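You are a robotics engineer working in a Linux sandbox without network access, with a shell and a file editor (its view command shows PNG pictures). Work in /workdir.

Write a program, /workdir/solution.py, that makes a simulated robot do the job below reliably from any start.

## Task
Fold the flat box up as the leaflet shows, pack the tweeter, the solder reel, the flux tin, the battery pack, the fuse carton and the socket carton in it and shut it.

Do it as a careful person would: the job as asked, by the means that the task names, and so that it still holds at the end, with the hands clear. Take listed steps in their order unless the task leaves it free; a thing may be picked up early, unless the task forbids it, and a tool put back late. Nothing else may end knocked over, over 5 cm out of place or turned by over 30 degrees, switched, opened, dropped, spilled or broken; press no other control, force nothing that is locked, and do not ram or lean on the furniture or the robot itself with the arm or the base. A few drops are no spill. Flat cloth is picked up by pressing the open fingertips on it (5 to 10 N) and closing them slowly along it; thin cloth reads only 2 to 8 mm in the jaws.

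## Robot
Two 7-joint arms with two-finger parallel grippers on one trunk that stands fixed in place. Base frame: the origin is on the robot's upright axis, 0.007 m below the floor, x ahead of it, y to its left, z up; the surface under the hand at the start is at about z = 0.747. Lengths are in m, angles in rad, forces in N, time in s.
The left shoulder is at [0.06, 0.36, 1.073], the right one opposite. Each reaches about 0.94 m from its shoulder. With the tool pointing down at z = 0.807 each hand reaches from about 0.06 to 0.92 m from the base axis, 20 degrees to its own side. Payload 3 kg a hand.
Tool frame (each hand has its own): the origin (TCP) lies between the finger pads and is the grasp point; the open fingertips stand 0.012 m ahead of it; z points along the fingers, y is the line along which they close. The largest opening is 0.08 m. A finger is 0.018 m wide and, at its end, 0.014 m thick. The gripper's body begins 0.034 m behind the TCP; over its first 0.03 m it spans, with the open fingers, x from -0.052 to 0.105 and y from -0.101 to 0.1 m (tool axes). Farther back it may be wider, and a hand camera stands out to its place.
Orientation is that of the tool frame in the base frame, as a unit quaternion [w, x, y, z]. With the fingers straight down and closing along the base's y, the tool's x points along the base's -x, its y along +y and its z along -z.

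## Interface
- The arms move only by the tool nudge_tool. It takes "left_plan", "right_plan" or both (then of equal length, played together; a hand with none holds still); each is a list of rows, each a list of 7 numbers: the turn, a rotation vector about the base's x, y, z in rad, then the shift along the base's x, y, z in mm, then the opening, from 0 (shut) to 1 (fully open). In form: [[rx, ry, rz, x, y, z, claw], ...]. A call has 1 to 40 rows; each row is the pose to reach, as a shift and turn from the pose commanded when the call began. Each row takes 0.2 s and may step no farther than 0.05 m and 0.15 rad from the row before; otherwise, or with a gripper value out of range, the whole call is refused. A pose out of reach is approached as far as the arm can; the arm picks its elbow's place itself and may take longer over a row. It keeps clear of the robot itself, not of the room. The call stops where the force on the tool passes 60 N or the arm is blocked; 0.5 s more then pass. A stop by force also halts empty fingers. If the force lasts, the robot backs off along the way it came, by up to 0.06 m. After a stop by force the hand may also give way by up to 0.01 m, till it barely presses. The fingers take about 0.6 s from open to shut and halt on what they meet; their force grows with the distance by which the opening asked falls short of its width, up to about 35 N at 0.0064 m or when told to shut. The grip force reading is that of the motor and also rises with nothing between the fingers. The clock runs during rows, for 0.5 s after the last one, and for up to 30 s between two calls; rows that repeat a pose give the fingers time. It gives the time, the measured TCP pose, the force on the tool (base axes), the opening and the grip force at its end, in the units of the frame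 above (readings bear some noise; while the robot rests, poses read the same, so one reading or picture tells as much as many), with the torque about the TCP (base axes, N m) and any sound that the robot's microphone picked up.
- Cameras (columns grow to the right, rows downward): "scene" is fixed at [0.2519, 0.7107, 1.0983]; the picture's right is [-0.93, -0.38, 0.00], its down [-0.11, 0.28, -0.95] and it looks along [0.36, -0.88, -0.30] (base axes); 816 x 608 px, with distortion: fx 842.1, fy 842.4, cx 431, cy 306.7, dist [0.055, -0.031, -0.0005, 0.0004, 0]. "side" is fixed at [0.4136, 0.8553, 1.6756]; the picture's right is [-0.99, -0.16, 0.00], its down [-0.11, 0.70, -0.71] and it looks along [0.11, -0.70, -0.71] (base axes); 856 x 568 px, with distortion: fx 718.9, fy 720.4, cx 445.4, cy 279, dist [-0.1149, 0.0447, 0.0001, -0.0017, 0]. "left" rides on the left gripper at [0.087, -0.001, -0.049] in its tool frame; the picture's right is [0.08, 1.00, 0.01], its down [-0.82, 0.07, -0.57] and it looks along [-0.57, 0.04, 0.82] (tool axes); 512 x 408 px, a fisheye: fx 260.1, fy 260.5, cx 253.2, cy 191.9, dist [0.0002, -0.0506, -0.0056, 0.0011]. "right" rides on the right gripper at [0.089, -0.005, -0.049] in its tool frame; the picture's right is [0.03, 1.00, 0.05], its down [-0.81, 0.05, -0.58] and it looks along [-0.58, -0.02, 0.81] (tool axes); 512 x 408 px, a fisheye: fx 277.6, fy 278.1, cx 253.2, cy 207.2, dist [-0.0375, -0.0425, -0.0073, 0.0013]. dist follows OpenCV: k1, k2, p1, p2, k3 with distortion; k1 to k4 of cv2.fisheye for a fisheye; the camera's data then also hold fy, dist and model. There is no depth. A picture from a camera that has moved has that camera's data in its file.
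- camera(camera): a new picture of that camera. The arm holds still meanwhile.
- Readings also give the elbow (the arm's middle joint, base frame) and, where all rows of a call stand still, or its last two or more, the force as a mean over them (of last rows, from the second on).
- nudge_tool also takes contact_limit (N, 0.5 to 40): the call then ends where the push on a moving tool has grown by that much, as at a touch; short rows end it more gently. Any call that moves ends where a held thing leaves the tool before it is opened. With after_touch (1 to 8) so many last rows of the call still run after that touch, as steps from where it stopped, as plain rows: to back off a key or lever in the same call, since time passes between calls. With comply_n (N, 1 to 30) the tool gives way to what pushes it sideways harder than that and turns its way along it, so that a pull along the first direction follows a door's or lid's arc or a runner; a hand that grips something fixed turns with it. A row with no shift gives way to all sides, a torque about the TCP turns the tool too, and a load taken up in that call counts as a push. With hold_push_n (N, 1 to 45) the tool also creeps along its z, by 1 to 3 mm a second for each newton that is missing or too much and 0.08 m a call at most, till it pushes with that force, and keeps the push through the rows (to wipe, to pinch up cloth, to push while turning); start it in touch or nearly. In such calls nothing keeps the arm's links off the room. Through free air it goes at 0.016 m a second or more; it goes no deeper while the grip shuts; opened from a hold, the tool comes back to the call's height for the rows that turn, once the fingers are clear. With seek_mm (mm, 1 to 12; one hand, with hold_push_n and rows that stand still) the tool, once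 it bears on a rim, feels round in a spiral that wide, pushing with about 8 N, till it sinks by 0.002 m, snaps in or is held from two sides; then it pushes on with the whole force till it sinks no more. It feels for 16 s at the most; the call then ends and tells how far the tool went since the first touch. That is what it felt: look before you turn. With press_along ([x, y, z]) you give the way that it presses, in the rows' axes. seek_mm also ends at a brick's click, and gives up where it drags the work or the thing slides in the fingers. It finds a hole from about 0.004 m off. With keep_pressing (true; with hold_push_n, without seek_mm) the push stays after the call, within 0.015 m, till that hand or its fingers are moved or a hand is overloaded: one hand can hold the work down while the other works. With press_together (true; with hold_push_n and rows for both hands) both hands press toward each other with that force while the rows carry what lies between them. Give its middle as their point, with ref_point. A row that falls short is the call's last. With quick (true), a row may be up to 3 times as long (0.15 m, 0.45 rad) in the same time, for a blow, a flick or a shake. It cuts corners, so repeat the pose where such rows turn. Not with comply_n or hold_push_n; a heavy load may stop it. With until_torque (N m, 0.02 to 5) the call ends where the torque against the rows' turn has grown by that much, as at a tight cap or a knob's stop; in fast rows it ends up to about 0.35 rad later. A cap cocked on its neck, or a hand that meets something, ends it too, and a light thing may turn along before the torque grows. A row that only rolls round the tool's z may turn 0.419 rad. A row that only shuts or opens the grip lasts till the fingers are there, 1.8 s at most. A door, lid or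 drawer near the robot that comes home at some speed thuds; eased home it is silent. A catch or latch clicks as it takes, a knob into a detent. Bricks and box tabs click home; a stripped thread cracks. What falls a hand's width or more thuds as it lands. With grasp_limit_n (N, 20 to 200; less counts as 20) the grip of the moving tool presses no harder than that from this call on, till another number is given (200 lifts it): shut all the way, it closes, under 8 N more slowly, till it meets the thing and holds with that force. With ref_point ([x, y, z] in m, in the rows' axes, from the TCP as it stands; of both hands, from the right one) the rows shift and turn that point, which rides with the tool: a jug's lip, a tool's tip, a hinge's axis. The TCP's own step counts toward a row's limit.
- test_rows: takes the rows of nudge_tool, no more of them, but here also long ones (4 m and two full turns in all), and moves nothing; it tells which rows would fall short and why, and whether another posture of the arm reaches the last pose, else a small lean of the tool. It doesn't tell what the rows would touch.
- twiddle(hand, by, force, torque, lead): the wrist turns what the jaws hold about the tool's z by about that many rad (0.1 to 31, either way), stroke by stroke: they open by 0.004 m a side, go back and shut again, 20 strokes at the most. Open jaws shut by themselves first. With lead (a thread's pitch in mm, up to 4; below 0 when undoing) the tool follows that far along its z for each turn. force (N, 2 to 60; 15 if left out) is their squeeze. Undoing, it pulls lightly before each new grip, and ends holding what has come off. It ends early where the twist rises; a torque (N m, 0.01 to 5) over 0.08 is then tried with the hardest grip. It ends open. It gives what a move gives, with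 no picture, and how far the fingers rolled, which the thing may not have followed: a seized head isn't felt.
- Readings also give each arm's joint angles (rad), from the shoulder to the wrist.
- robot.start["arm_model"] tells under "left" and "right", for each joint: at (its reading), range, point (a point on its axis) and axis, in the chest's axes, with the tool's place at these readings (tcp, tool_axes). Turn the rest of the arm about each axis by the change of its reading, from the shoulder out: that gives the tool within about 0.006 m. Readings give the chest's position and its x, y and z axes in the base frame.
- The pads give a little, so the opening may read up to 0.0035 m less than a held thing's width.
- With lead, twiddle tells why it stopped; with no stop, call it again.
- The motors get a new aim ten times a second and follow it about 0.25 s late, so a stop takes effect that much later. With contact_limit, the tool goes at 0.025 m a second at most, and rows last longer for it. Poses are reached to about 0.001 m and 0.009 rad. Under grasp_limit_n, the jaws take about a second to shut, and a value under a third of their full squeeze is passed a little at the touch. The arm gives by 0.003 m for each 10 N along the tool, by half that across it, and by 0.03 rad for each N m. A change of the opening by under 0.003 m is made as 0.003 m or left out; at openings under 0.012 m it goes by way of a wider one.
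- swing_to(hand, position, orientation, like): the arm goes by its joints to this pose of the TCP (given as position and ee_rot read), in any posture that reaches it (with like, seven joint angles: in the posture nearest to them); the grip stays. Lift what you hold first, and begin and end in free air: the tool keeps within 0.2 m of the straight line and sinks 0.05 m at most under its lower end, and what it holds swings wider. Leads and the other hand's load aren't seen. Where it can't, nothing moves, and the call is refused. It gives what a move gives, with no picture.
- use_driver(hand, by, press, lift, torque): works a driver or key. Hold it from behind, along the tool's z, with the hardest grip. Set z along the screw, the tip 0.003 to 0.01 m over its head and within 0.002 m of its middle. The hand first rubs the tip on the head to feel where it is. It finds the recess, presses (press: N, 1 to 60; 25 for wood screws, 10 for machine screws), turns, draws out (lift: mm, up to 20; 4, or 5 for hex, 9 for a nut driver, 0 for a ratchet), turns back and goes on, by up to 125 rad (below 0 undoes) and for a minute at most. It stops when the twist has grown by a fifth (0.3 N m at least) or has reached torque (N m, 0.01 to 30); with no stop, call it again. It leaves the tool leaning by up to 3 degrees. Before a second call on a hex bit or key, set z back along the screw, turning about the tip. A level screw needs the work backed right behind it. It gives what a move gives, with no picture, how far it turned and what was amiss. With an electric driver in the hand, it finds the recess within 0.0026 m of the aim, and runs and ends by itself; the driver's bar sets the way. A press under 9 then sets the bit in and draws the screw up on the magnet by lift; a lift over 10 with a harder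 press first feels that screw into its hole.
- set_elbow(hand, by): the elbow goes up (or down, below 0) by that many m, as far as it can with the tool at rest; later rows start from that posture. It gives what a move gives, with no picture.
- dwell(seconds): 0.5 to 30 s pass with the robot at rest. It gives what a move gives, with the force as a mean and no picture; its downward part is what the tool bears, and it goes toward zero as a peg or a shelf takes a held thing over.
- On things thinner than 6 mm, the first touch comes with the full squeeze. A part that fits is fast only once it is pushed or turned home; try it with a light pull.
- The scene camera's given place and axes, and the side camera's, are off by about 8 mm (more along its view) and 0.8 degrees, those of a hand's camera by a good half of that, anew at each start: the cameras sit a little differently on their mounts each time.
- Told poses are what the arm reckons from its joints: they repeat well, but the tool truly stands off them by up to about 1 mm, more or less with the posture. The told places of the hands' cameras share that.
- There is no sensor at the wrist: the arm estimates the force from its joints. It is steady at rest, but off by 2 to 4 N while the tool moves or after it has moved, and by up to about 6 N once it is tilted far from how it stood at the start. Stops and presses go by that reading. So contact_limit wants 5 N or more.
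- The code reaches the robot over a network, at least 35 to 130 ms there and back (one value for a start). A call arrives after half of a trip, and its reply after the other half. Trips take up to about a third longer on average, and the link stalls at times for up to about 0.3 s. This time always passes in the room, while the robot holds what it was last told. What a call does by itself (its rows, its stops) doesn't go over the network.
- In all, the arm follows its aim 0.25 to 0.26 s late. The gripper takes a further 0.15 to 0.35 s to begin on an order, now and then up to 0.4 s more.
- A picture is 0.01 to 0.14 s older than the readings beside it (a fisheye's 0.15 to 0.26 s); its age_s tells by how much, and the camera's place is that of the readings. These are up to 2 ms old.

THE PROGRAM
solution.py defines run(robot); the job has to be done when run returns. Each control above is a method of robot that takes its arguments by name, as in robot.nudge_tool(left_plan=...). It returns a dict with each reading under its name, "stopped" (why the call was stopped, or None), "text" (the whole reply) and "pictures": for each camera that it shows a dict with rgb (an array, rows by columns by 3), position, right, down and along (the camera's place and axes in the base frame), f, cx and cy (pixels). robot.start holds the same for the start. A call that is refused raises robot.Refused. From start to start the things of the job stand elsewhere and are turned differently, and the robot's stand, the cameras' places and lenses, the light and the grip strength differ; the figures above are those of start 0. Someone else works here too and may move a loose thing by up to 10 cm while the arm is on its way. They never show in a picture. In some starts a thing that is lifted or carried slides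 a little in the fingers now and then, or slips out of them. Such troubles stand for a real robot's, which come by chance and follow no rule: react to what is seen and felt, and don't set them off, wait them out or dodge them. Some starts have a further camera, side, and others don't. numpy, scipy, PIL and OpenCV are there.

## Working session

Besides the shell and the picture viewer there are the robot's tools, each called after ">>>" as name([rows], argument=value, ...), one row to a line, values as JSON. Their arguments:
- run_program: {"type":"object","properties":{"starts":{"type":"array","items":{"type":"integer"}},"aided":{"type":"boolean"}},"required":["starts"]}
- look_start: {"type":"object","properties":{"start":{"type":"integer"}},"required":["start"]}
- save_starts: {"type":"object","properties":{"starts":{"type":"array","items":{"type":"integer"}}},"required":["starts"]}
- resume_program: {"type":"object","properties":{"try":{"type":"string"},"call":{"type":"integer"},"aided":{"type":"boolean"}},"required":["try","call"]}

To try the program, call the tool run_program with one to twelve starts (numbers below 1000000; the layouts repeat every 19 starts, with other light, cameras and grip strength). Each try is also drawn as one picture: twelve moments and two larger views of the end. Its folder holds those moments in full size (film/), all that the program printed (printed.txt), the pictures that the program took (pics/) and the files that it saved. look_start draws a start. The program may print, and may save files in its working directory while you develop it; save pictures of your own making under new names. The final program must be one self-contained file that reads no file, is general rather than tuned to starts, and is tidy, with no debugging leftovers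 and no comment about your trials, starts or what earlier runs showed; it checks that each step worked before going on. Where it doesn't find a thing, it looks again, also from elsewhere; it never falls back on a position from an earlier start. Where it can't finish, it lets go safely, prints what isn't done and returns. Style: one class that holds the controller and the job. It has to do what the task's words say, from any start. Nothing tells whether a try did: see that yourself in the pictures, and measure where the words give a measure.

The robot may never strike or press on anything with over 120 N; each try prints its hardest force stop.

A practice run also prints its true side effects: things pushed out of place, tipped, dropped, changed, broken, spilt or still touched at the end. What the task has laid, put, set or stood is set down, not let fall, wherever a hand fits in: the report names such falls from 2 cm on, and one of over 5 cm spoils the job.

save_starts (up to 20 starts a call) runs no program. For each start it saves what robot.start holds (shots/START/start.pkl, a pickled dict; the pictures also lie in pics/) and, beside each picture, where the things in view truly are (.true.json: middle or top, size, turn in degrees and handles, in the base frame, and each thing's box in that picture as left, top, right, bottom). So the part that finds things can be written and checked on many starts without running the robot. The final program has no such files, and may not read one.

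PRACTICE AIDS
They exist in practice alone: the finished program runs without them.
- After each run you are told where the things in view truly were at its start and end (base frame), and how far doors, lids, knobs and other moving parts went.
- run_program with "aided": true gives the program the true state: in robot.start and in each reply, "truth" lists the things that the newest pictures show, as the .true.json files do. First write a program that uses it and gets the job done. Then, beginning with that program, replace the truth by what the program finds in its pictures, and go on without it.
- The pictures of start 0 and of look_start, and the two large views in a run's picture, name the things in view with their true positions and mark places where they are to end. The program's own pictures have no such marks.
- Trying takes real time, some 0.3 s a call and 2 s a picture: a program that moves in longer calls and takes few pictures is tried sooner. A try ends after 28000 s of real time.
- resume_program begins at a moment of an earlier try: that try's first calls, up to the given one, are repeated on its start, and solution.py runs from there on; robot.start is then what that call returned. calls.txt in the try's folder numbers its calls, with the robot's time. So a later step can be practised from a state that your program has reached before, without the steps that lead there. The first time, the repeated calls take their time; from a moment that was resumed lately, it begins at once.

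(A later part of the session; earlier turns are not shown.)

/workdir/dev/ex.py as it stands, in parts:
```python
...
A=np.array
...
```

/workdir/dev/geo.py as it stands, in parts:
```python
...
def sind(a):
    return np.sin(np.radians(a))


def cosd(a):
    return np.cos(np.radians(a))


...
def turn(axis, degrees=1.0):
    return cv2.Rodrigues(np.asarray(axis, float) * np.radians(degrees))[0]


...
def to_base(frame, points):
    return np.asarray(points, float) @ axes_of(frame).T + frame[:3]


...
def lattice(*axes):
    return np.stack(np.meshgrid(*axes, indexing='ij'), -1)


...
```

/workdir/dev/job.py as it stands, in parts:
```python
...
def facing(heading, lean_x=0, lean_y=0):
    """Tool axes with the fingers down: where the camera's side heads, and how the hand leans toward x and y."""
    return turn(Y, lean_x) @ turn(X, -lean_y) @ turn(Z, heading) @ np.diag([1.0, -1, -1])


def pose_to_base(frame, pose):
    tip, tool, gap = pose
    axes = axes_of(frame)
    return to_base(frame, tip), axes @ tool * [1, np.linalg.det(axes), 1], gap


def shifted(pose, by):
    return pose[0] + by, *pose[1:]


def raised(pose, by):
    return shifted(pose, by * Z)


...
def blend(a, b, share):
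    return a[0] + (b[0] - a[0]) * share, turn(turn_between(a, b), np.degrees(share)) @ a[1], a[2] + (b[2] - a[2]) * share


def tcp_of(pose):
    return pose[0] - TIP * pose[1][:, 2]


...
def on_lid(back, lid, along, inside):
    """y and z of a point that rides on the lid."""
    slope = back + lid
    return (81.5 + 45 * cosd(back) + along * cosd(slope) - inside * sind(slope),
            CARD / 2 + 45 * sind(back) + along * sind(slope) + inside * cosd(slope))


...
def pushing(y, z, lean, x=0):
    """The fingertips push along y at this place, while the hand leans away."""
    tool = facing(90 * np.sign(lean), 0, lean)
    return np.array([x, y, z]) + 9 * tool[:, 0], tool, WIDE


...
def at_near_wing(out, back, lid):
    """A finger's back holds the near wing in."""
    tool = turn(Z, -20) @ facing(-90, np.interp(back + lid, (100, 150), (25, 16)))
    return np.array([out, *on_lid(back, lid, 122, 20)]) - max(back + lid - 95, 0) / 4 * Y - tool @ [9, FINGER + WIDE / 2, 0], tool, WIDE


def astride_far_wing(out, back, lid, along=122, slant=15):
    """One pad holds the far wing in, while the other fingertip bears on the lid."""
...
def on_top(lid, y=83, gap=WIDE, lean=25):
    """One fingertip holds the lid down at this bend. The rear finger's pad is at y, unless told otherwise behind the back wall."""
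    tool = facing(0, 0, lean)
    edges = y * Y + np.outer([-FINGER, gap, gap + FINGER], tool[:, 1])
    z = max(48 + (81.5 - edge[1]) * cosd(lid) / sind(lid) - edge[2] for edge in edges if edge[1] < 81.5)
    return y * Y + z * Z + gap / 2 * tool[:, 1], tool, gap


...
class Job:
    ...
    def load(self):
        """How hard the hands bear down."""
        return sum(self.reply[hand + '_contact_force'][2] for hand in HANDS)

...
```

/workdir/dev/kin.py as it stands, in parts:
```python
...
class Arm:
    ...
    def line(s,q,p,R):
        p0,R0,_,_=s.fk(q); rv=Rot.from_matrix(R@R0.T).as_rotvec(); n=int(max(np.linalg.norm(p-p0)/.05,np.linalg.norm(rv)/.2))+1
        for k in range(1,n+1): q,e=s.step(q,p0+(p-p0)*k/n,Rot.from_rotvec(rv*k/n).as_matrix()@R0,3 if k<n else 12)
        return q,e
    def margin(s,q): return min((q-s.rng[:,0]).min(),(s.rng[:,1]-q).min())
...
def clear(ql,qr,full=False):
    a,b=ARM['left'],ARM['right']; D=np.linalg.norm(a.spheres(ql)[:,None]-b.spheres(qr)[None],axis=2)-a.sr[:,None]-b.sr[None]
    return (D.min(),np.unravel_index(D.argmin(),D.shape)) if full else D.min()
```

View /workdir/runs/146_start62/film.png

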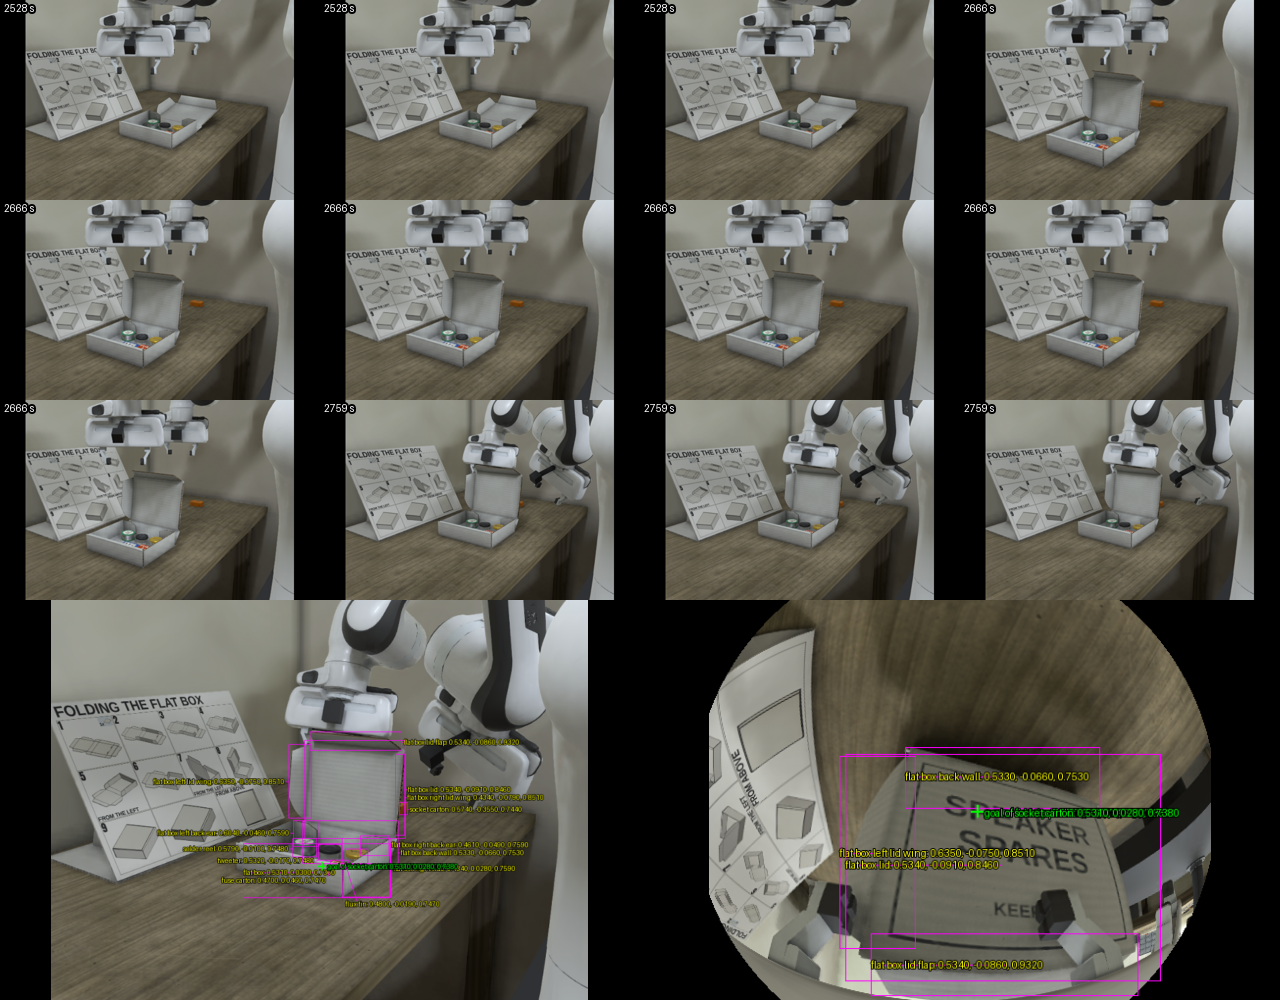

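```bash
cd /workdir/dev; diff job_ctx17b.py job.py; cat ex4.py; cat kin.py | head -60
```

```text
14a15,16
> # place, opening and lean of fingers that step back along the lid; a finger that slid would drag the box with it
> STRIDES = [(37, 54, 14), (33, 54, 26), (34, 54, 36), (34, 0, 36), (34, 0, 14), (112, WIDE, 14), (106, WIDE, 25)]
93,96d94
< def before_front_wall(y, z=39, x=40):
<     return pushing(y, z, -30, x)
< 
< 
120,128c118,123
< def on_top(lid, along=55):
<     """A fingertip holds the lid down at this bend."""
<     return astride_far_wing(105, 90, lid, along, 0)
< 
< 
< def astride_back_wall(lid, y=83, lean=25):
<     """One fingertip backs the box at this place, while the other holds the lid down at this bend."""
<     tool, bearing = facing(0, 0, lean), y - WIDE * cosd(lean)
<     return np.array([0, bearing, 48 + (81.5 - bearing) * cosd(lid) / sind(lid)]) - WIDE / 2 * tool[:, 1], tool, WIDE
---
> def on_top(lid, y=83, gap=WIDE, lean=25):
>     """One fingertip holds the lid down at this bend. The rear finger's pad is at y, unless told otherwise behind the back wall."""
>     tool = facing(0, 0, lean)
>     edges = y * Y + np.outer([-FINGER, gap, gap + FINGER], tool[:, 1])
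>     z = max(48 + (81.5 - edge[1]) * cosd(lid) / sind(lid) - edge[2] for edge in edges if edge[1] < 81.5)
>     return y * Y + z * Z + gap / 2 * tool[:, 1], tool, gap
283c278
<     def part_hands(self, along, *shifts):
---
>     def part_hands(self, *shifts):
285c280
<         self.move({hand: [shifted(self.aim[hand], by * along)] for hand, by in zip((self.fore, self.aft), shifts)}, 8)
---
>         self.move({hand: [shifted(self.aim[hand], by)] for hand, by in zip((self.fore, self.aft), shifts)}, 8)
637c632
<                 self.part_hands(unit(self.aim[self.fore][0] - self.aim[self.aft][0]), 15, -15)
---
>                 self.part_hands(*np.outer([15, -15], unit(self.aim[self.fore][0] - self.aim[self.aft][0])))
918c913
<         elif level and self.proud < 4:
---
>         elif level and self.proud < 2:
922c917
<             self.work({self.aft: [raised(on_top(64), 80)]})
---
>             self.come_down({self.aft: on_top(64, *STRIDES[-1])})
964,969c959,962
<             self.part_hands(axes_of(self.box)[:, 0], 45, -17)
<         self.box = np.r_[to_base(self.box, -18 * Y), self.box[3]]
<         self.work({self.aft: [on_top(66, 122), on_top(79, 122)]}, 5, contact_limit=25)
<         self.wait(4)
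<         self.work({self.aft: [on_top(62, 122), on_top(57)]}, 8)
<         self.work({self.fore: [((140, -130, 90), facing(-90), WIDE)]}, 20)
---
>             self.part_hands(axes_of(self.box) @ [45, 0, 0], axes_of(self.box) @ [-17, 0, 8])
>         self.box = np.r_[to_base(self.box, -23 * Y), self.box[3]]
>         self.work({self.fore: [((160, -180, 100), facing(-90), WIDE)]}, 20)
>         self.work({self.aft: [astride_far_wing(105, 90, 64, slant=-4)] + [on_top(64, *stride) for stride in STRIDES]}, 5)
973,974c966
<         self.work({self.aft: [on_top(64)]}, 10)
<         self.work({self.fore: [pushing(-140, 135, -20)]})
---
>         self.work({self.fore: [pushing(-150, 135, -20)]})
976,979c968,971
<         self.work({self.fore: [before_front_wall(y, z, 0) for y, z in ((-140, 80), (-120, 39), (-84, 39))]}, 8)
<         self.work({self.aft: [astride_back_wall(63, 124, 10), astride_back_wall(64, 117), astride_back_wall(71)]}, 5)
<         self.work({self.fore: [before_front_wall(-120, z, 0) for z in (45, 88)] + [pushing(-92, 80, -35), pushing(-64, 63, -35)]}, 6)
<         self.work({self.aft: [astride_back_wall(81)], self.fore: [pushing(-65, 61, -35)]}, 4)
---
>         self.work({self.fore: [pushing(y, z, -30) for y, z in ((-145, 80), (-125, 39), (-84, 39))]}, 8)
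>         self.work({self.aft: [on_top(70)]}, 5)
>         self.work({self.fore: [pushing(-120, 45, -30)] + [pushing(y, z, -35) for y, z in ((-120, 88), (-92, 82), (-64, 65))]}, 6)
>         self.work({self.aft: [on_top(81)], self.fore: [pushing(-65, 61, -35)]}, 4)
981c973
<         self.work({self.aft: [astride_back_wall(93)]}, 4)
---
>         self.work({self.aft: [on_top(93)]}, 4)
983,984c975,976
<         self.proud = self.measured(self.aft)[0][2] - self.box[2] - astride_back_wall(90)[0][2]
<         self.work({self.aft: [astride_back_wall(85), astride_back_wall(80, 100)]}, 4)
---
>         self.proud = self.measured(self.aft)[0][2] - self.box[2] - on_top(90)[0][2]
>         self.work({self.aft: [on_top(85), on_top(80, 100)]}, 4)
exec(open('ex.py').read().split("W={")[0])
import re
a,b=astride_far_wing(105,90,64,slant=-4),on_top(64,*STRIDES[0])
for t,R,g in [blend(a,b,s) for s in np.linspace(0,1,5)]+[on_top(64,*s) for s in STRIDES[1:]]:
    o=[]
    for f in (1,-1):
        c=t+lattice([-9,9],[f*g/2,f*(g/2+13.5)],[0]).reshape(-1,3)@R.T; h=(c[:,2]-48)*sind(64)+(c[:,1]-81.5)*cosd(64)
        o+=[c[h.argmin()].round(),float(h.min().round(1))]
    print(*o)
for run in ('145_start62','145_start51','145_start25','145_start84'):
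    n=int([l for l in open(f'/workdir/runs/{run}/rep.txt') if '#16' in l][0].split()[0])
    D=pickle.load(open(f'/workdir/runs/{run}/{n}.pkl','rb')); box=D['box']; F,B=D['fore'],D['aft']; box=np.r_[to_base(box,-23*Y),box[3]]
    m=[int(l.split()[0]) for l in open(f'/workdir/runs/{run}/log.txt') if 'part_hands' in l and int(l.split()[0])>n][0]
    J={e[0]:e[2] for e in map(eval,open(f'/workdir/runs/{run}/joints.txt'))}; Q=dict(zip(HANDS,map(A,J[m])))
    P={F:at_near_wing(130,90,64),B:astride_far_wing(102,90,64)}; out=[]
    for k,(h,w) in enumerate([(F,((160,-180,100),facing(-90),80)),(B,a),*[(B,on_top(64,*s)) for s in STRIDES],(F,pushing(-150,135,-20)),(F,pushing(-84,39,-30)),(B,on_top(70)),(F,pushing(-64,63,-35)),(B,on_top(81))]):
        w=(A(w[0],float),*w[1:]); c=[]
        for s in np.linspace(0,1,6)[1:]:
            p=pose_to_base(box,blend(P[h],w,s)); Q[h],e=kin.ARM[h].line(Q[h],tcp_of(p)/1000,p[1]); c.append(1000*kin.clear(*Q.values())-1e3*(e>1e-3))
        P[h]=w; out.append(int(min(c)))
        if k==9: Q[F]=tuck(D,F,Q[F])
    print(run,box.round(),F,out,Q[B].round(1))
import numpy as np, pickle
from scipy.spatial.transform import Rotation as Rot
ST=pickle.load(open('/workdir/shots/0/start.pkl','rb'))
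def rodr(a,t):
    K=np.array([[0,-a[2],a[1]],[a[2],0,-a[0]],[-a[1],a[0],0]]); return np.eye(3)+np.sin(t)*K+(1-np.cos(t))*K@K
class Arm:
    def __init__(s,h):
        m=ST['arm_model'][h]; c=np.array([0,0,1.073]); s.h=h
        s.at=np.array(m['at']); s.rng=np.array(m['range']); s.pt=np.array(m['point'])+c; s.ax=np.array(m['axis']); s.ax/=np.linalg.norm(s.ax,axis=1)[:,None]
        s.tcp=np.array(m['tcp'])+c; s.R=Rot.from_matrix(np.array(m['tool_axes']).T).as_matrix()
        W=s.pt[4]; z5=s.ax[4]*np.sign(s.ax[4]@(W-s.pt[3])); m=1 if h=='left' else -1; y5=-m*s.ax[5]*np.sign(s.ax[5][1]); tz=s.R[:,2]
        x6=s.pt[6]-W; x6-=tz*(x6@tz); x6/=np.linalg.norm(x6)
        S=[(3,s.pt[3]+y5*.05,.06),(3,s.pt[3]-y5*.05,.06),(4,W-z5*.3,.06),
           (4,W+y5*.055,.055),(4,W+y5*.078,.055),(4,W-z5*.22,.06),(4,W+y5*.05-z5*.18,.05),(4,W+y5*.08-z5*.13,.033),(4,W+y5*.09-z5*.08,.033),
           (5,W-y5*.0,.055),(5,W+x6*.088-tz*.04,.052),(5,W+x6*.088+tz*.01,.052)]
        T=lambda x,y,z:s.tcp+s.R@np.array([x,m*y,z])
        S+=[(6,T(0,0,-.135),.047),(6,T(0,.06,-.122),.03)]
        S+=[(6,T(0,y,z),r) for y in(-.075,-.04,0,.04,.075) for z,r in((-.085,.031),(-.058,.026))]
        S+=[(6,T(.094,0,-.059),.02),(6,T(.06,0,-.08),.012),(6,T(0,0,-.02),.018),(6,T(0,0,0),.013)]
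        s.sl=np.array([a for a,b,c in S]); s.sp=np.array([b for a,b,c in S]); s.sr=np.array([c for a,b,c in S])
    def fk(s,q):
        R=np.eye(3); t=np.zeros(3); P=[];A=[];Rs=[];ts=[]
        for i in range(7):
            P.append(R@s.pt[i]+t); A.append(R@s.ax[i])
            r=rodr(s.ax[i],q[i]-s.at[i]); t=t+R@(s.pt[i]-r@s.pt[i]); R=R@r; Rs.append(R); ts.append(t)
        s.Rs,s.ts=np.array(Rs),np.array(ts)
        return R@s.tcp+t,R@s.R,np.array(P),np.array(A)
    def spheres(s,q):
        s.fk(q); return np.einsum('nij,nj->ni',s.Rs[s.sl],s.sp)+s.ts[s.sl]
    def step(s,q,p,R,it=6,pull=0.):
        q=q.copy()
        for _ in range(it):
            p0,R0,P,A=s.fk(q); e=np.r_[p-p0,.3*Rot.from_matrix(R@R0.T).as_rotvec()]
            if np.linalg.norm(e)<2e-4: break
            J=np.vstack([np.cross(A,p0-P).T,.3*A.T]); 
            dq=J.T@np.linalg.solve(J@J.T+1e-4*np.eye(6),e)
            lim=(q+dq<s.rng[:,0])|(q+dq>s.rng[:,1])
            if lim.any(): J[:,lim]=0; dq=J.T@np.linalg.solve(J@J.T+1e-4*np.eye(6),e)
            q=np.clip(q+dq*min(1,.3/np.abs(dq).max()),s.rng[:,0],s.rng[:,1])
        return q,np.linalg.norm(e)
    def line(s,q,p,R):
        p0,R0,_,_=s.fk(q); rv=Rot.from_matrix(R@R0.T).as_rotvec(); n=int(max(np.linalg.norm(p-p0)/.05,np.linalg.norm(rv)/.2))+1
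        for k in range(1,n+1): q,e=s.step(q,p0+(p-p0)*k/n,Rot.from_rotvec(rv*k/n).as_matrix()@R0,3 if k<n else 12)
        return q,e
    def margin(s,q): return min((q-s.rng[:,0]).min(),(s.rng[:,1]-q).min())
ARM={h:Arm(h) for h in('left','right')}
def clear(ql,qr,full=False):
    a,b=ARM['left'],ARM['right']; D=np.linalg.norm(a.spheres(ql)[:,None]-b.spheres(qr)[None],axis=2)-a.sr[:,None]-b.sr[None]
    return (D.min(),np.unravel_index(D.argmin(),D.shape)) if full else D.min()
```

```bash
cd /workdir/dev; ./T 145_start62 14 -8; echo; ./T 145_start84 14 -8
```

```text
1573 tw:962 l[139 -81 77] f[12 -4 -2] r[-54 -40 107] f[-9 5 5] b[-2 -21 2] y2 t1 li=56 w+=95
1574 tw:962 l[139 -84 72] f[11 -5 -2] r[-54 -42 102] f[-9 3 4] b[-2 -19 3] y2 t1 li=59
1575 tw:962 l[139 -86 67] f[12 -4 -4] r[-53 -43 97] f[-10 3 4] b[-1 -18 3] y3 t1 li=62 w+=93
1576 part_hands:285 l[180 -85 68] f[1 0 1] r[-65 -47 92] f[2 -2 -1] b[-8 -21 1] y1 li=64 w-=87
1577 tw:966 r[-65 -29 72] f[2 -1 1] b[-9 0 1] li=78
1578 tw:967 b[-9 0 1]
1579 tw:968 r[-65 45 78] f[0 -1 -1] b[-8 54 1] y-3 ba=85
1580 tw:969 l[140 -130 91] f[2 2 1] b[-9 53 1] y-3
1581 tf:973 r[-65 42 73] f[1 0 0] b[-9 54 1] y-3 ba=88
1582 tf:974 l[1 -147 132] f[1 1 1] b[-9 53 1] y-3
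1585 tf:976 l[0 -92 34] f[3 1 0] b[-11 52 1] y-3
1586 tf:977 r[-3 82 63] f[2 -2 16] b[-11 48 1] y-6 ba=90 be+=90
1587 tf:977 r[-3 48 66] f[0 4 19] b[-11 13 1] y-5
1588 tf:978 l[0 -75 59] f[4 -6 4] r[-4 50 66] f[0 5 18] b[-12 15 1] y-5 fl=73
1589 tf:979 l[0 -75 58] f[1 -4 3] r[-4 50 64] f[7 6 44] b[-12 15 1] y-5 fl=72
1590 tf:980 l[0 -224 110] f[1 -1 -1] r[-5 49 64] f[3 4 44] b[-13 14 1] y-5 li=82 w+=87 be+=92
1591 tf:981 r[-7 51 65] f[2 -1 2] b[-14 11 1] y-5 li=75 fl=54 ba=85 be+=89
1592 rise:279 l[0 -224 110] f[2 0 2] r[-6 49 108] f[-1 -1 -2] b[-14 10 1] y-5 li=62 ba=79 be-=89

1268 tw:962 l[138 -83 78] f[10 -8 -1] r[-54 -38 107] f[-12 7 5] b[-2 -22 1] y-2 w+=94 li=55
1269 tw:962 l[139 -86 72] f[11 -9 -2] r[-53 -40 102] f[-11 6 8] b[-1 -21 1] y-3 li=58
1270 tw:962 l[139 -88 67] f[11 -8 -1] r[-53 -42 98] f[-11 8 6] b[-2 -20 1] y-3 w+=92 li=60
1271 part_hands:285 l[181 -85 67] f[0 -1 0] r[-64 -47 92] f[1 -2 -1] b[-3 -26 1] y-4 w+=87 li=63 w-=87
1272 tw:966 r[-65 -29 71] f[1 1 0] b[-2 -8 1] y-4 li=78
1273 tw:967 b[-2 -8 1] y-4
1274 tw:968 r[-65 45 78] f[3 0 0] b[-3 -3 1] y-5 li=66 ba=83
1275 tw:969 l[140 -131 90] f[0 0 0] b[-3 -4 1] y-5
1276 tf:973 r[-65 41 73] f[2 0 2] b[-3 -4 1] y-4 li=70
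1277 tf:974 l[0 -148 132] f[-1 -1 0] b[-3 -5 1] y-4
1279 tf:976 l[0 -92 35] f[0 -4 1] b[-6 0 1] y-2 ba=86
1280 tf:977 r[0 48 56] f[2 2 -3] b[-12 0 1] be+=90 ba=90
1281 tf:978 l[0 -72 58] f[-2 -4 1] b[-13 0 1] y-1 fl=110
1282 tf:979 l[0 -73 56] f[-1 -5 2] r[-1 48 46] f[3 3 7] b[-14 -1 1] fl=113 li=80 ba=88
1283 tf:980 l[0 -224 110] f[0 0 0] b[-14 -3 1] fl=91 li=84 ba=86
1284 tf:981 r[0 47 28] f[4 -1 1] b[-14 -2 1] li=94
1285 tf:982 b[-14 -2 1]
1286 tf:984 r[0 64 41] f[3 1 0] b[-14 -2 1]
1287 rise:279 l[0 -223 110] f[0 0 1] r[0 64 110] f[4 -1 -1] b[-14 -2 1]
```

```bash
cd /workdir/dev; cat > ex5.py <<'E'
exec(open('ex.py').read().split("W={")[0])
def corner(head,lx,ly,x=68,along=138,lid=64):
    tool=turn(Z,head)@facing(-90,lx,ly)
    c=lattice([-9,9],[40,53.5],[0]).reshape(-1,3)@tool.T
    h=c[:,2]*sind(lid)+c[:,1]*cosd(lid)
    return np.array([x,*on_lid(90,lid,along,-CARD/2)])-c[h.argmin()],tool,80
for opt in ((-20,16,0),(-20,25,0),(-20,25,-10),(0,20,-20),(-45,25,0),(-30,25,0)):
  K=corner(*opt); print(opt,K[0].round(), (np.array([68,*on_lid(90,64,138,-CARD/2)])-K[0])@K[1])
  for run in ('145_start62','145_start51','145_start25','145_start84'):
    n=int([l for l in open(f'/workdir/runs/{run}/rep.txt') if '#16' in l][0].split()[0])
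    D=pickle.load(open(f'/workdir/runs/{run}/{n}.pkl','rb')); box=D['box']; F,B=D['fore'],D['aft']; box=np.r_[to_base(box,-23*Y),box[3]]
    m=[int(l.split()[0]) for l in open(f'/workdir/runs/{run}/log.txt') if 'part_hands' in l and int(l.split()[0])>n][0]
    J={e[0]:e[2] for e in map(eval,open(f'/workdir/runs/{run}/joints.txt'))}; Q=dict(zip(HANDS,map(A,J[m])))
    P={F:at_near_wing(130,90,64),B:raised(astride_far_wing(102,90,64),8)}; out=[int(1000*kin.clear(*map(A,J[m-1])))]
    for k,(h,w) in enumerate([(F,shifted(K,[50,0,25])),(F,raised(K,25)),(F,K),(B,shifted(P[B],[-10,60,30])),(B,raised(on_top(64,100),60)),(B,on_top(64,100)),(F,raised(K,25)),(F,pushing(-150,135,-20))]):
        w=(A(w[0],float),*w[1:]); c=[]
        for s in np.linspace(0,1,6)[1:]:
            p=pose_to_base(box,blend(P[h],w,s)); Q[h],e=kin.ARM[h].line(Q[h],tcp_of(p)/1000,p[1]); c.append(1000*kin.clear(*Q.values())-1e3*(e>1e-3))
        P[h]=w; out.append(int(min(c)))
    print('  ',run,box.round(),F,out)
E
python ex5.py
```

```text
(-20, 16, 0) [107. -47.  97.] [ 9. 40.  0.]
   145_start62 [529.  53. 735. 180.] left [44, 64, 15, 14, 20, 23, 26, 27, 48]
   145_start51 [ 562. -113.  731.  366.] right [45, 65, 15, 14, 20, 23, 26, 30, 48]
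   145_start25 [501.  54. 750. 176.] left [43, 64, 16, 15, 20, 23, 26, 29, 48]
   145_start84 [562.  43. 741. 176.] left [45, 64, 16, 15, 20, 23, 26, 31, 48]
(-20, 25, 0) [105. -46.  91.] [ 9. 40. -0.]
   145_start62 [529.  53. 735. 180.] left [44, 75, 27, 27, 32, 37, 38, 34, 54]
   145_start51 [ 562. -113.  731.  366.] right [45, 77, 27, 26, 32, 37, 38, 41, -872]
   145_start25 [501.  54. 750. 176.] left [43, 76, 28, 27, 32, 37, 38, 36, -944]
   145_start84 [562.  43. 741. 176.] left [45, 76, 28, 27, 32, 37, 38, 39, 54]
(-20, 25, -10) [106. -46.  93.] [ 9. 40. -0.]
   145_start62 [529.  53. 735. 180.] left [44, 70, 26, 26, 33, 42, 43, 47, -871]
   145_start51 [ 562. -113.  731.  366.] right [45, 75, 26, 26, 33, 42, 43, 47, -893]
   145_start25 [501.  54. 750. 176.] left [43, 72, 27, 26, 33, 42, 43, 47, 61]
   145_start84 [562.  43. 741. 176.] left [45, 72, 27, 27, 33, 42, 43, 48, -890]
(0, 20, -20) [107. -33.  98.] [ 9. 40.  0.]
   145_start62 [529.  53. 735. 180.] left [44, 68, 26, 25, 34, 48, 49, 54, -874]
   145_start51 [ 562. -113.  731.  366.] right [45, 72, 26, 25, 34, 48, 49, 54, -892]
   145_start25 [501.  54. 750. 176.] left [43, 71, 26, 26, 35, 48, 49, 54, 70]
   145_start84 [562.  43. 741. 176.] left [45, 71, 26, 26, 35, 48, 49, 54, -873]
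(-45, 25, 0) [100. -61.  91.] [ 9. 40. -0.]
   145_start62 [529.  53. 735. 180.] left [44, 76, 31, 31, 36, 41, 41, 39, -868]
   145_start51 [ 562. -113.  731.  366.] right [45, 81, 31, 30, 36, 41, 41, 45, -899]
   145_start25 [501.  54. 750. 176.] left [43, 77, 32, 31, 36, 41, 42, 41, 54]
   145_start84 [562.  43. 741. 176.] left [45, 77, 32, 31, 36, 41, 41, 44, -896]
(-30, 25, 0) [104. -52.  91.] [ 9. 40. -0.]
   145_start62 [529.  53. 735. 180.] left [44, 76, 29, 28, 33, 38, 39, 36, 54]
   145_start51 [ 562. -113.  731.  366.] right [45, 78, 29, 28, 33, 38, 39, 43, -897]
   145_start25 [501.  54. 750. 176.] left [43, 76, 29, 29, 33, 39, 39, 38, 54]
   145_start84 [562.  43. 741. 176.] left [45, 77, 30, 29, 33, 38, 39, 41, 54]
```

```bash
cd /workdir/dev; cat > ex5.py <<'E'
exec(open('ex.py').read().split("W={")[0])
def corner(head,lx,ly,x=68,along=138,lid=64):
    tool=turn(Z,head)@facing(-90,lx,ly)
    return np.array([x,*on_lid(90,lid,along,-CARD/2)])-tool@[9,40,0],tool,80
def rolled(p,by):
    piv=p[0]-p[1]@[9,-40,0]; R=turn(Y,-by); return piv+R@(p[0]-piv),R@p[1],80
for opt,by in (((-20,16,0),14),((-20,20,0),10),((-40,20,0),10),((-40,20,0),0),((-60,25,0),0),((-60,30,0),0),((-75,30,0),0)):
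  K=corner(*opt); print(opt,by,K[0].round())
  for run in ('145_start62','145_start51','145_start25','145_start84'):
    n=int([l for l in open(f'/workdir/runs/{run}/rep.txt') if '#16' in l][0].split()[0])
    D=pickle.load(open(f'/workdir/runs/{run}/{n}.pkl','rb')); box=D['box']; F,B=D['fore'],D['aft']; box=np.r_[to_base(box,-23*Y),box[3]]
    m=[int(l.split()[0]) for l in open(f'/workdir/runs/{run}/log.txt') if 'part_hands' in l and int(l.split()[0])>n][0]
    J={e[0]:e[2] for e in map(eval,open(f'/workdir/runs/{run}/joints.txt'))}; Q=dict(zip(HANDS,map(A,J[m])))
    P={F:at_near_wing(130,90,64),B:raised(astride_far_wing(102,90,64),8)}; out=[]; mg=[]
    for k,(h,w) in enumerate([(B,rolled(P[B],by)),(F,shifted(K,[50,0,20])),(F,raised(K,20)),(F,K),(B,shifted(P[B],[-40,60,30])),(B,raised(on_top(64,100),60)),(B,on_top(64,100)),(F,raised(K,25)),(F,((110,-140,135),facing(-90),80)),(F,pushing(-150,135,-20))]):
        w=(A(w[0],float),*w[1:]); c=[]
        for s in np.linspace(0,1,6)[1:]:
            p=pose_to_base(box,blend(P[h],w,s)); Q[h],e=kin.ARM[h].line(Q[h],tcp_of(p)/1000,p[1]); c.append(1000*kin.clear(*Q.values())-1e3*(e>1e-3))
        P[h]=w; out.append(int(min(c))); mg.append(kin.ARM[h].margin(Q[h]))
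        if k==3: q=Q[h].round(1),Q[B].round(1)
    print('  ',run[9:],out,round(min(mg),2),*q)
E
python ex5.py; for r in ../runs/145_* ../runs/135_*; do head -1 $r/printed.txt; done | cut -c1-80 | head -0; python - <<'E'
import pickle,glob
o=[]
for r in sorted(glob.glob('/workdir/runs/1[34][25]_*')):
    try:
        n=int([l for l in open(r+'/rep.txt') if '#16' in l][0].split()[0]); o.append(tuple(int(v) for v in pickle.load(open(f'{r}/{n}.pkl','rb'))['box'][:2]))
    except Exception as e: pass
print(sorted(o))
E
```

```text
(-20, 16, 0) 14 [107. -47.  97.]
   62 [96, 84, 35, 33, 40, 28, 26, 27, 43, 104] 0.24 [-0.3  0.2  0.7  2.6 -1.2  0.2 -0.3] [ 0.6  1.   0.1  1.   0.2  1.5 -1.1]
   51 [-900, 72, 25, 22, -965, 28, 26, 31, 49, 98] 0.14 [ 0.2  0.2  0.1  2.7 -0.6 -0.  -1.1] [ 0.5  1.3  0.3  0.6  0.   1.6 -0.9]
   25 [95, 84, 35, 33, 40, 28, 26, 29, 45, 89] 0.08 [-0.2  0.1  0.7  2.7 -1.   0.1 -0.5] [ 0.5  0.9  0.2  1.3  0.2  1.4 -1. ]
   84 [96, 84, 35, 33, 40, 28, 27, 31, 49, 125] 0.3 [-0.2  0.3  0.7  2.6 -1.1  0.2 -0.6] [ 0.5  1.1  0.2  0.9  0.1  1.6 -1. ]
(-20, 20, 0) 10 [106. -46.  95.]
   62 [95, 84, 35, 33, 41, 35, 31, 30, 46, 104] 0.3 [-0.3  0.3  0.7  2.6 -1.6  0.2 -0. ] [ 0.6  1.   0.1  1.2  0.2  1.4 -1.1]
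   51 [-900, 77, 29, 26, -960, 35, 31, 35, 52, 104] 0.33 [ 0.2  0.2  0.   2.6 -1.6 -0.1 -0.2] [ 0.5  1.3  0.3  0.6 -0.   1.6 -0.9]
   25 [94, 84, 35, 33, 41, 35, 31, 33, 49, 89] 0.05 [-1.5 -0.1  2.2  2.9 -0.2 -0.1 -1.1] [ 0.5  0.8  0.2  1.4  0.1  1.3 -1. ]
   84 [95, 84, 35, 33, 41, 35, 31, 35, 52, 125] 0.35 [-0.2  0.3  0.6  2.5 -1.4  0.1 -0.3] [ 0.5  1.   0.2  1.   0.1  1.4 -1. ]
(-40, 20, 0) 10 [103. -59.  95.]
   62 [95, 88, 39, 37, 45, 38, 34, 32, 47, 119] 0.31 [-0.3  0.3  0.6  2.6 -1.6  0.  -0.4] [ 0.6  1.   0.1  1.2  0.2  1.4 -1.1]
   51 [-900, 81, 32, 30, -956, 38, 34, 38, -895, -869] 0.0 [ 0.2  0.3 -0.   2.3 -2.2 -0.3  0.1] [ 0.5  1.3  0.3  0.6 -0.   1.6 -0.9]
   25 [94, -910, -920, -962, 45, 38, 35, 34, 50, 91] 0.02 [ 2.8 -0.1 -2.2  2.9  0.4 -0.1 -2.1] [ 0.5  0.8  0.2  1.4  0.1  1.3 -1. ]
   84 [95, 88, 39, 37, 45, 38, 34, 37, 51, 126] 0.3 [-0.3  0.3  0.6  2.6 -1.2  0.  -0.9] [ 0.5  1.   0.2  1.   0.1  1.4 -1. ]
(-40, 20, 0) 0 [103. -59.  95.]
   62 [92, 74, 25, 24, 34, 38, 34, 32, 47, 119] 0.31 [-0.3  0.3  0.6  2.6 -1.6  0.  -0.4] [ 0.6  0.8  0.   1.4  0.1  1.1 -1.1]
   51 [93, 74, 25, 24, 34, 38, 34, 38, -895, -869] 0.0 [ 0.2  0.3 -0.   2.3 -2.2 -0.3  0.1] [ 0.5  1.1  0.3  0.9 -0.2  1.3 -0.8]
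   25 [92, -923, -933, -975, 35, 38, 35, 34, 50, 91] 0.02 [ 2.8 -0.1 -2.2  2.9  0.4 -0.1 -2.1] [ 0.6  0.7  0.1  1.5  0.1  1.1 -1. ]
   84 [93, 74, 25, 24, 34, 38, 34, 37, 51, 126] 0.3 [-0.3  0.3  0.6  2.6 -1.2  0.  -0.9] [ 0.5  0.9  0.2  1.3 -0.   1.2 -1. ]
(-60, 25, 0) 0 [ 94. -69.  91.]
   62 [92, 79, 34, 32, 43, 47, 44, 42, -903, -878] 0.0 [-0.2  0.4  0.5  2.4 -2.3 -0.2 -0. ] [ 0.6  0.8  0.   1.4  0.1  1.1 -1.1]
   51 [93, 83, 34, 33, 44, 47, 44, 47, -896, -869] 0.0 [-0.4  0.5  0.6  2.2 -2.8 -0.3  0.2] [ 0.5  1.1  0.3  0.9 -0.2  1.3 -0.8]
   25 [92, 83, 34, 32, 43, 47, 44, 44, -893, -871] 0.0 [-2.1 -0.4  2.3  2.6 -1.5 -0.6 -0.8] [ 0.6  0.7  0.1  1.5  0.1  1.1 -1. ]
   84 [93, 83, 34, 32, 43, 47, 44, 47, -894, -865] 0.0 [ 0.2  0.4  0.   2.3 -2.  -0.4 -0.4] [ 0.5  0.9  0.2  1.3 -0.   1.2 -1. ]
(-60, 30, 0) 0 [ 93. -67.  88.]
   62 [92, 68, 38, 37, 49, 54, 50, 50, -902, -878] 0.0 [-0.5  0.5  0.8  2.3 -2.8 -0.1  0.3] [ 0.6  0.8  0.   1.4  0.1  1.1 -1.1]
   51 [93, 86, 38, 37, 49, 54, 50, 54, -872, -869] 0.0 [-0.6  0.6  0.8  2.2 -2.9 -0.2  0.1] [ 0.5  1.1  0.3  0.9 -0.2  1.3 -0.8]
   25 [92, 86, 38, 37, 49, 54, 50, 51, -893, -871] 0.0 [-2.5 -0.3  2.7  2.7 -1.2 -0.6 -1.2] [ 0.6  0.7  0.1  1.5  0.1  1.1 -1. ]
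   84 [93, 86, 38, 37, 49, 54, 50, 54, -894, -865] 0.0 [-0.4  0.5  0.6  2.2 -2.5 -0.2 -0. ] [ 0.5  0.9  0.2  1.3 -0.   1.2 -1. ]
(-75, 30, 0) 0 [ 86. -73.  88.]
   62 [92, 67, 39, 38, 50, 55, 52, 53, -902, -878] 0.0 [-0.5  0.6  0.7  2.2 -2.8 -0.2  0.1] [ 0.6  0.8  0.   1.4  0.1  1.1 -1.1]
   51 [93, 85, 39, 38, 50, 55, 52, 56, -897, -869] 0.0 [-0.5  0.7  0.7  2.1 -2.8 -0.4 -0.1] [ 0.5  1.1  0.3  0.9 -0.2  1.3 -0.8]
   25 [92, 85, -958, -962, 51, 63, 61, -945, -893, -871] 0.0 [-2.8 -0.4  2.9  2.5 -1.7 -0.6 -1. ] [ 0.6  0.7  0.1  1.5  0.1  1.1 -1. ]
   84 [93, 85, 39, 38, 50, 55, 52, 56, -896, -866] 0.0 [-0.2  0.6  0.4  2.1 -2.4 -0.4 -0.3] [ 0.5  0.9  0.2  1.3 -0.   1.2 -1. ]
[(498, 29), (499, 31), (510, 31), (522, 29), (528, 30), (528, 30), (529, 29), (529, 29), (529, 31), (536, 29), (540, 28), (550, 29), (554, 29), (557, 29), (558, 30), (559, -90), (559, 19), (559, 30), (560, -90), (560, 19), (560, 20), (560, 28), (560, 30), (561, 29), (561, 30), (561, 31), (565, 29)]
```

```bash
cd /workdir/dev; cat > ex5.py <<'E'
exec(open('ex.py').read().split("W={")[0])
def corner(ly,x,along=140,lid=64):
    y,z=on_lid(90,lid,along,-CARD/2); tool=facing(-90,0,ly)
    return np.array([x,y,z])+9*tool[:,0],tool,80
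def rolled(p,by):
    piv=p[0]-p[1]@[9,-40,0]; R=turn(X,-by); return piv+R@(p[0]-piv),R@p[1],80
for opt,by in (((-26,108),0),((-35,108),0),((-35,108),15),((-26,108),15),((-26,108),25)):
  K=corner(*opt); print(opt,by,K[0].round())
  for run in ('145_start62','145_start51','145_start25','145_start84'):
    n=int([l for l in open(f'/workdir/runs/{run}/rep.txt') if '#16' in l][0].split()[0])
    D=pickle.load(open(f'/workdir/runs/{run}/{n}.pkl','rb')); box=D['box']; F,B=D['fore'],D['aft']; box=np.r_[to_base(box,-23*Y),box[3]]
    m=[int(l.split()[0]) for l in open(f'/workdir/runs/{run}/log.txt') if 'part_hands' in l and int(l.split()[0])>n][0]
    J={e[0]:e[2] for e in map(eval,open(f'/workdir/runs/{run}/joints.txt'))}; Q=dict(zip(HANDS,map(A,J[m])))
    P={F:at_near_wing(130,90,64),B:raised(astride_far_wing(102,90,64),8)}; out=[]; mg=[]
    for k,(h,w) in enumerate([(B,rolled(P[B],by)),(F,shifted(K,[65,0,20])),(F,raised(K,20)),(F,K),(B,shifted(P[B],[0,60,30])),(B,raised(on_top(64,100),60)),(B,on_top(64,100)),(F,raised(K,25)),(F,pushing(-150,135,-20))]):
        w=(A(w[0],float),*w[1:]); c=[]
        for s in np.linspace(0,1,6)[1:]:
            p=pose_to_base(box,blend(P[h],w,s)); Q[h],e=kin.ARM[h].line(Q[h],tcp_of(p)/1000,p[1]); c.append(1000*kin.clear(*Q.values())-1e3*(e>1e-3))
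        P[h]=w; out.append(int(min(c))); mg.append(kin.ARM[h].margin(Q[h]))
        if k==3: q=Q[h].round(1),Q[B].round(1)
    print('  ',run[9:],out,round(min(mg),2),*q)
E
python ex5.py
```

```text
(-26, 108) 0 [108. -52. 105.]
   62 [92, 73, 25, 25, 39, 62, 60, 62, 82] 0.19 [-0.9  0.7  1.2  2.7 -0.8  0.2 -0.6] [ 0.6  0.8  0.   1.4  0.1  1.1 -1.1]
   51 [93, 73, -972, -973, 39, 62, 60, -936, -917] 0.0 [-0.3  0.6  0.6  2.1 -2.9 -0.6  1.4] [ 0.5  1.1  0.3  0.9 -0.2  1.3 -0.8]
   25 [92, 72, 25, 25, 39, 62, 60, 62, 82] 0.05 [-1.   0.5  1.4  2.8 -0.2  0.1 -1.1] [ 0.6  0.7  0.1  1.5  0.1  1.1 -1. ]
   84 [93, 73, 25, 25, 39, 62, 60, 62, 82] 0.27 [-0.9  0.7  1.2  2.6 -0.6  0.3 -0.9] [ 0.5  0.9  0.2  1.3 -0.   1.2 -1. ]
(-35, 108) 0 [108. -51. 104.]
   62 [92, 77, 33, 33, 48, 73, 69, 69, 88] 0.21 [-1.   0.9  1.1  2.6 -1.1  0.2 -0.5] [ 0.6  0.8  0.   1.4  0.1  1.1 -1.1]
   51 [93, 77, -965, -965, 48, 73, 69, -929, -913] 0.0 [-0.6  0.7  0.7  2.1 -2.9 -0.6  1.3] [ 0.5  1.1  0.3  0.9 -0.2  1.3 -0.8]
   25 [92, -913, 33, 33, 48, 74, 69, 69, 88] 0.03 [-1.1  0.7  1.3  2.8 -0.3  0.1 -1.2] [ 0.6  0.7  0.1  1.5  0.1  1.1 -1. ]
   84 [93, 77, 33, 33, 48, 73, 69, 69, 88] 0.27 [-1.   0.9  1.2  2.6 -0.8  0.3 -0.9] [ 0.5  0.9  0.2  1.3 -0.   1.2 -1. ]
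(-35, 108) 15 [108. -51. 104.]
   62 [93, 87, 50, 50, 61, 73, 69, 69, 88] 0.21 [-1.   0.9  1.1  2.6 -1.1  0.2 -0.5] [ 0.5  0.8  0.1  1.6  0.3  0.9 -1.3]
   51 [93, 87, -948, -948, 61, 73, 69, -929, -913] 0.0 [-0.6  0.7  0.7  2.1 -2.9 -0.6  1.3] [ 0.3  1.   0.4  1.2 -0.1  1.  -1. ]
   25 [92, -907, 50, 50, 61, 74, 69, 69, 88] 0.03 [-1.1  0.7  1.3  2.8 -0.3  0.1 -1.2] [ 0.4  0.7  0.2  1.7  0.2  0.8 -1.2]
   84 [94, 87, 50, 50, 61, 73, 69, 69, 88] 0.27 [-1.   0.9  1.2  2.6 -0.8  0.3 -0.9] [ 0.4  0.8  0.3  1.5  0.2  0.9 -1.2]
(-26, 108) 15 [108. -52. 105.]
   62 [93, 83, 43, 42, 52, 62, 60, 62, 82] 0.19 [-0.9  0.7  1.2  2.7 -0.8  0.2 -0.6] [ 0.5  0.8  0.1  1.6  0.3  0.9 -1.3]
   51 [93, 83, -955, -956, 52, 62, 60, -936, -917] 0.0 [-0.3  0.6  0.6  2.1 -2.9 -0.6  1.4] [ 0.3  1.   0.4  1.2 -0.1  1.  -1. ]
   25 [92, 83, 43, 42, 52, 62, 60, 62, 82] 0.05 [-1.   0.5  1.4  2.8 -0.2  0.1 -1.1] [ 0.4  0.7  0.2  1.7  0.2  0.8 -1.2]
   84 [94, 83, 43, 42, 52, 62, 60, 62, 82] 0.27 [-0.9  0.7  1.2  2.6 -0.6  0.3 -0.9] [ 0.4  0.8  0.3  1.5  0.2  0.9 -1.2]
(-26, 108) 25 [108. -52. 105.]
   62 [93, 90, 54, 53, 60, 62, 60, 62, 82] 0.19 [-0.9  0.7  1.2  2.7 -0.8  0.2 -0.6] [ 0.4  0.7  0.2  1.6  0.4  0.8 -1.5]
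   51 [94, 90, -944, -946, 60, 62, 60, -936, -917] 0.0 [-0.3  0.6  0.6  2.1 -2.9 -0.6  1.4] [ 0.2  1.   0.5  1.4  0.   0.8 -1.1]
   25 [93, 90, 54, 53, 60, 62, 60, 62, 82] 0.05 [-1.   0.5  1.4  2.8 -0.2  0.1 -1.1] [ 0.3  0.6  0.3  1.8  0.4  0.7 -1.4]
   84 [94, 90, 54, 53, 60, 62, 60, 62, 82] 0.27 [-0.9  0.7  1.2  2.6 -0.6  0.3 -0.9] [ 0.2  0.8  0.4  1.6  0.3  0.8 -1.3]
```

```bash
cd /workdir/dev; python - <<'E'
s=open('ex5.py').read()
a=s.index('def corner'); b=s.index('def rolled')
s=s[:a]+'''def corner(head,lx,ly,x=68,along=140,lid=64):
    tool=turn(Z,head)@facing(-90,lx,ly)
    return np.array([x,*on_lid(90,lid,along,-CARD/2)])-tool@[9,40,0],tool,80
'''+s[b:]
s=s.replace("(((-26,108),0),((-35,108),0),((-35,108),15),((-26,108),15),((-26,108),25))","(((0,0,0),26),((-20,8,0),26),((-20,16,0),26),((0,8,-8),26),((20,8,0),26),((20,0,0),26))")
s=s.replace("(F,raised(K,25)),","(F,raised(K,25)),(F,((40,-150,135),facing(-90),80)),")
open('ex5.py','w').write(s)
E
python ex5.py
```

```text
(0, 0, 0) 26 [108. -35. 109.]
   62 [94, 68, 18, 13, 11, 4, 3, 5, 26, 121] 0.32 [-0.4  0.3  1.   2.5 -0.5  0.5 -0.6] [ 0.4  0.7  0.2  1.6  0.5  0.8 -1.5]
   51 [94, 68, 18, 13, 16, 4, 11, 22, 43, 106] 0.26 [-0.2  0.2  0.6  2.6 -0.2  0.4 -1.1] [ 0.2  1.   0.6  1.4  0.   0.8 -1.1]
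   25 [93, 68, 18, 13, 15, 4, 5, 7, 28, 84] 0.24 [-0.1  0.1  0.7  2.6 -0.1  0.5 -0.9] [ 0.3  0.7  0.4  1.8  0.4  0.7 -1.4]
   84 [94, 68, 18, 13, 14, 4, 8, 10, 32, 123] 0.4 [-0.4  0.3  0.9  2.4 -0.5  0.6 -0.7] [ 0.2  0.8  0.4  1.6  0.3  0.8 -1.4]
(-20, 8, 0) 26 [108. -49. 104.]
   62 [94, 79, 24, 19, 22, 9, 17, 19, 40, 109] 0.2 [-0.3  0.2  0.8  2.6 -0.6  0.3 -0.8] [ 0.4  0.7  0.2  1.6  0.5  0.8 -1.5]
   51 [94, 79, 24, 19, 22, 9, 17, 23, 40, 107] 0.16 [-0.2  0.2  0.6  2.7 -0.3  0.2 -1.3] [ 0.2  1.   0.6  1.4  0.   0.8 -1.1]
   25 [93, 79, 24, 18, 22, 9, 17, 22, 40, 84] 0.12 [ 0.1  0.   0.5  2.8 -0.2  0.2 -1.2] [ 0.3  0.7  0.4  1.8  0.4  0.7 -1.4]
   84 [94, 79, 24, 18, 22, 9, 17, 23, 40, 123] 0.28 [-0.4  0.3  0.9  2.5 -0.7  0.4 -0.9] [ 0.2  0.8  0.4  1.6  0.3  0.8 -1.4]
(-20, 16, 0) 26 [107. -48.  98.]
   62 [94, 90, 34, 29, 32, 21, 28, 28, 45, 113] 0.18 [-0.2  0.2  0.7  2.6 -1.2  0.2 -0.3] [ 0.4  0.7  0.2  1.6  0.5  0.8 -1.5]
   51 [94, 90, 34, 29, 32, 21, 28, 32, 46, 94] 0.09 [ 0.4  0.2  0.1  2.8 -0.1 -0.1 -1.5] [ 0.2  1.   0.6  1.4  0.   0.8 -1.1]
   25 [93, 90, 34, 29, 31, 21, 28, 30, 46, 84] 0.04 [-0.1  0.1  0.6  2.8 -0.9  0.1 -0.6] [ 0.3  0.7  0.4  1.8  0.4  0.7 -1.4]
   84 [94, 90, 34, 29, 32, 21, 28, 32, 46, 119] 0.24 [-0.2  0.3  0.6  2.6 -1.   0.2 -0.6] [ 0.2  0.8  0.4  1.6  0.3  0.8 -1.4]
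(0, 8, -8) 26 [108. -35. 105.]
   62 [94, 82, 33, 27, 31, 22, 30, 35, 47, 127] 0.22 [-0.4  0.2  0.9  2.6 -0.7  0.2 -0.5] [ 0.4  0.7  0.2  1.6  0.5  0.8 -1.5]
   51 [94, 82, 33, 27, 31, 22, 30, 35, 53, 132] 0.17 [-0.6  0.3  0.9  2.7 -0.5  0.2 -0.9] [ 0.2  1.   0.6  1.4  0.   0.8 -1.1]
   25 [93, 82, 33, 27, 31, 22, 30, 35, 49, 83] 0.11 [ 0.3  0.   0.3  2.8  0.2  0.2 -1.1] [ 0.3  0.7  0.4  1.8  0.4  0.7 -1.4]
   84 [94, 82, 33, 28, 31, 22, 30, 35, 51, 121] 0.27 [-0.3  0.3  0.8  2.6 -0.5  0.2 -0.7] [ 0.2  0.8  0.4  1.6  0.3  0.8 -1.4]
(20, 8, 0) 26 [102. -22. 104.]
   62 [94, 80, 31, 26, 24, -3, -4, -2, 16, 119] 0.33 [-0.2  0.3  0.8  2.5 -0.8  0.5  0. ] [ 0.4  0.7  0.2  1.6  0.5  0.8 -1.5]
   51 [94, 80, 31, 26, 30, 16, 12, 15, 43, 100] 0.24 [ 0.1  0.2  0.3  2.6 -0.5  0.3 -0.4] [ 0.2  1.   0.6  1.4  0.   0.8 -1.1]
   25 [93, 80, 31, 26, 30, -2, -5, -3, 17, 86] 0.23 [-1.2 -0.2  2.   2.7  0.1  0.3 -0.6] [ 0.3  0.7  0.4  1.8  0.4  0.7 -1.4]
   84 [94, 80, 31, 26, 30, -1, -4, -2, 19, 119] 0.4 [-0.2  0.3  0.8  2.4 -0.7  0.5 -0.1] [ 0.2  0.8  0.4  1.6  0.3  0.8 -1.4]
(20, 0, 0) 26 [103. -22. 109.]
   62 [94, 69, 14, 15, 2, -6, -10, -7, 15, 126] 0.36 [-0.4  0.3  1.   2.5 -0.5  0.5 -0.2] [ 0.4  0.7  0.2  1.6  0.5  0.8 -1.5]
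   51 [94, 73, 23, 22, 13, 15, 20, 22, 48, 104] 0.3 [-0.   0.2  0.5  2.5 -0.2  0.4 -0.7] [ 0.2  1.   0.6  1.4  0.   0.8 -1.1]
   25 [93, 72, 16, 16, 4, -1, -8, -6, 17, 85] 0.28 [-0.3  0.1  1.   2.6 -0.2  0.5 -0.5] [ 0.3  0.7  0.4  1.8  0.4  0.7 -1.4]
   84 [94, 72, 16, 16, 4, 0, -5, -3, 21, 122] 0.44 [-0.3  0.3  0.9  2.4 -0.5  0.6 -0.3] [ 0.2  0.8  0.4  1.6  0.3  0.8 -1.4]
```

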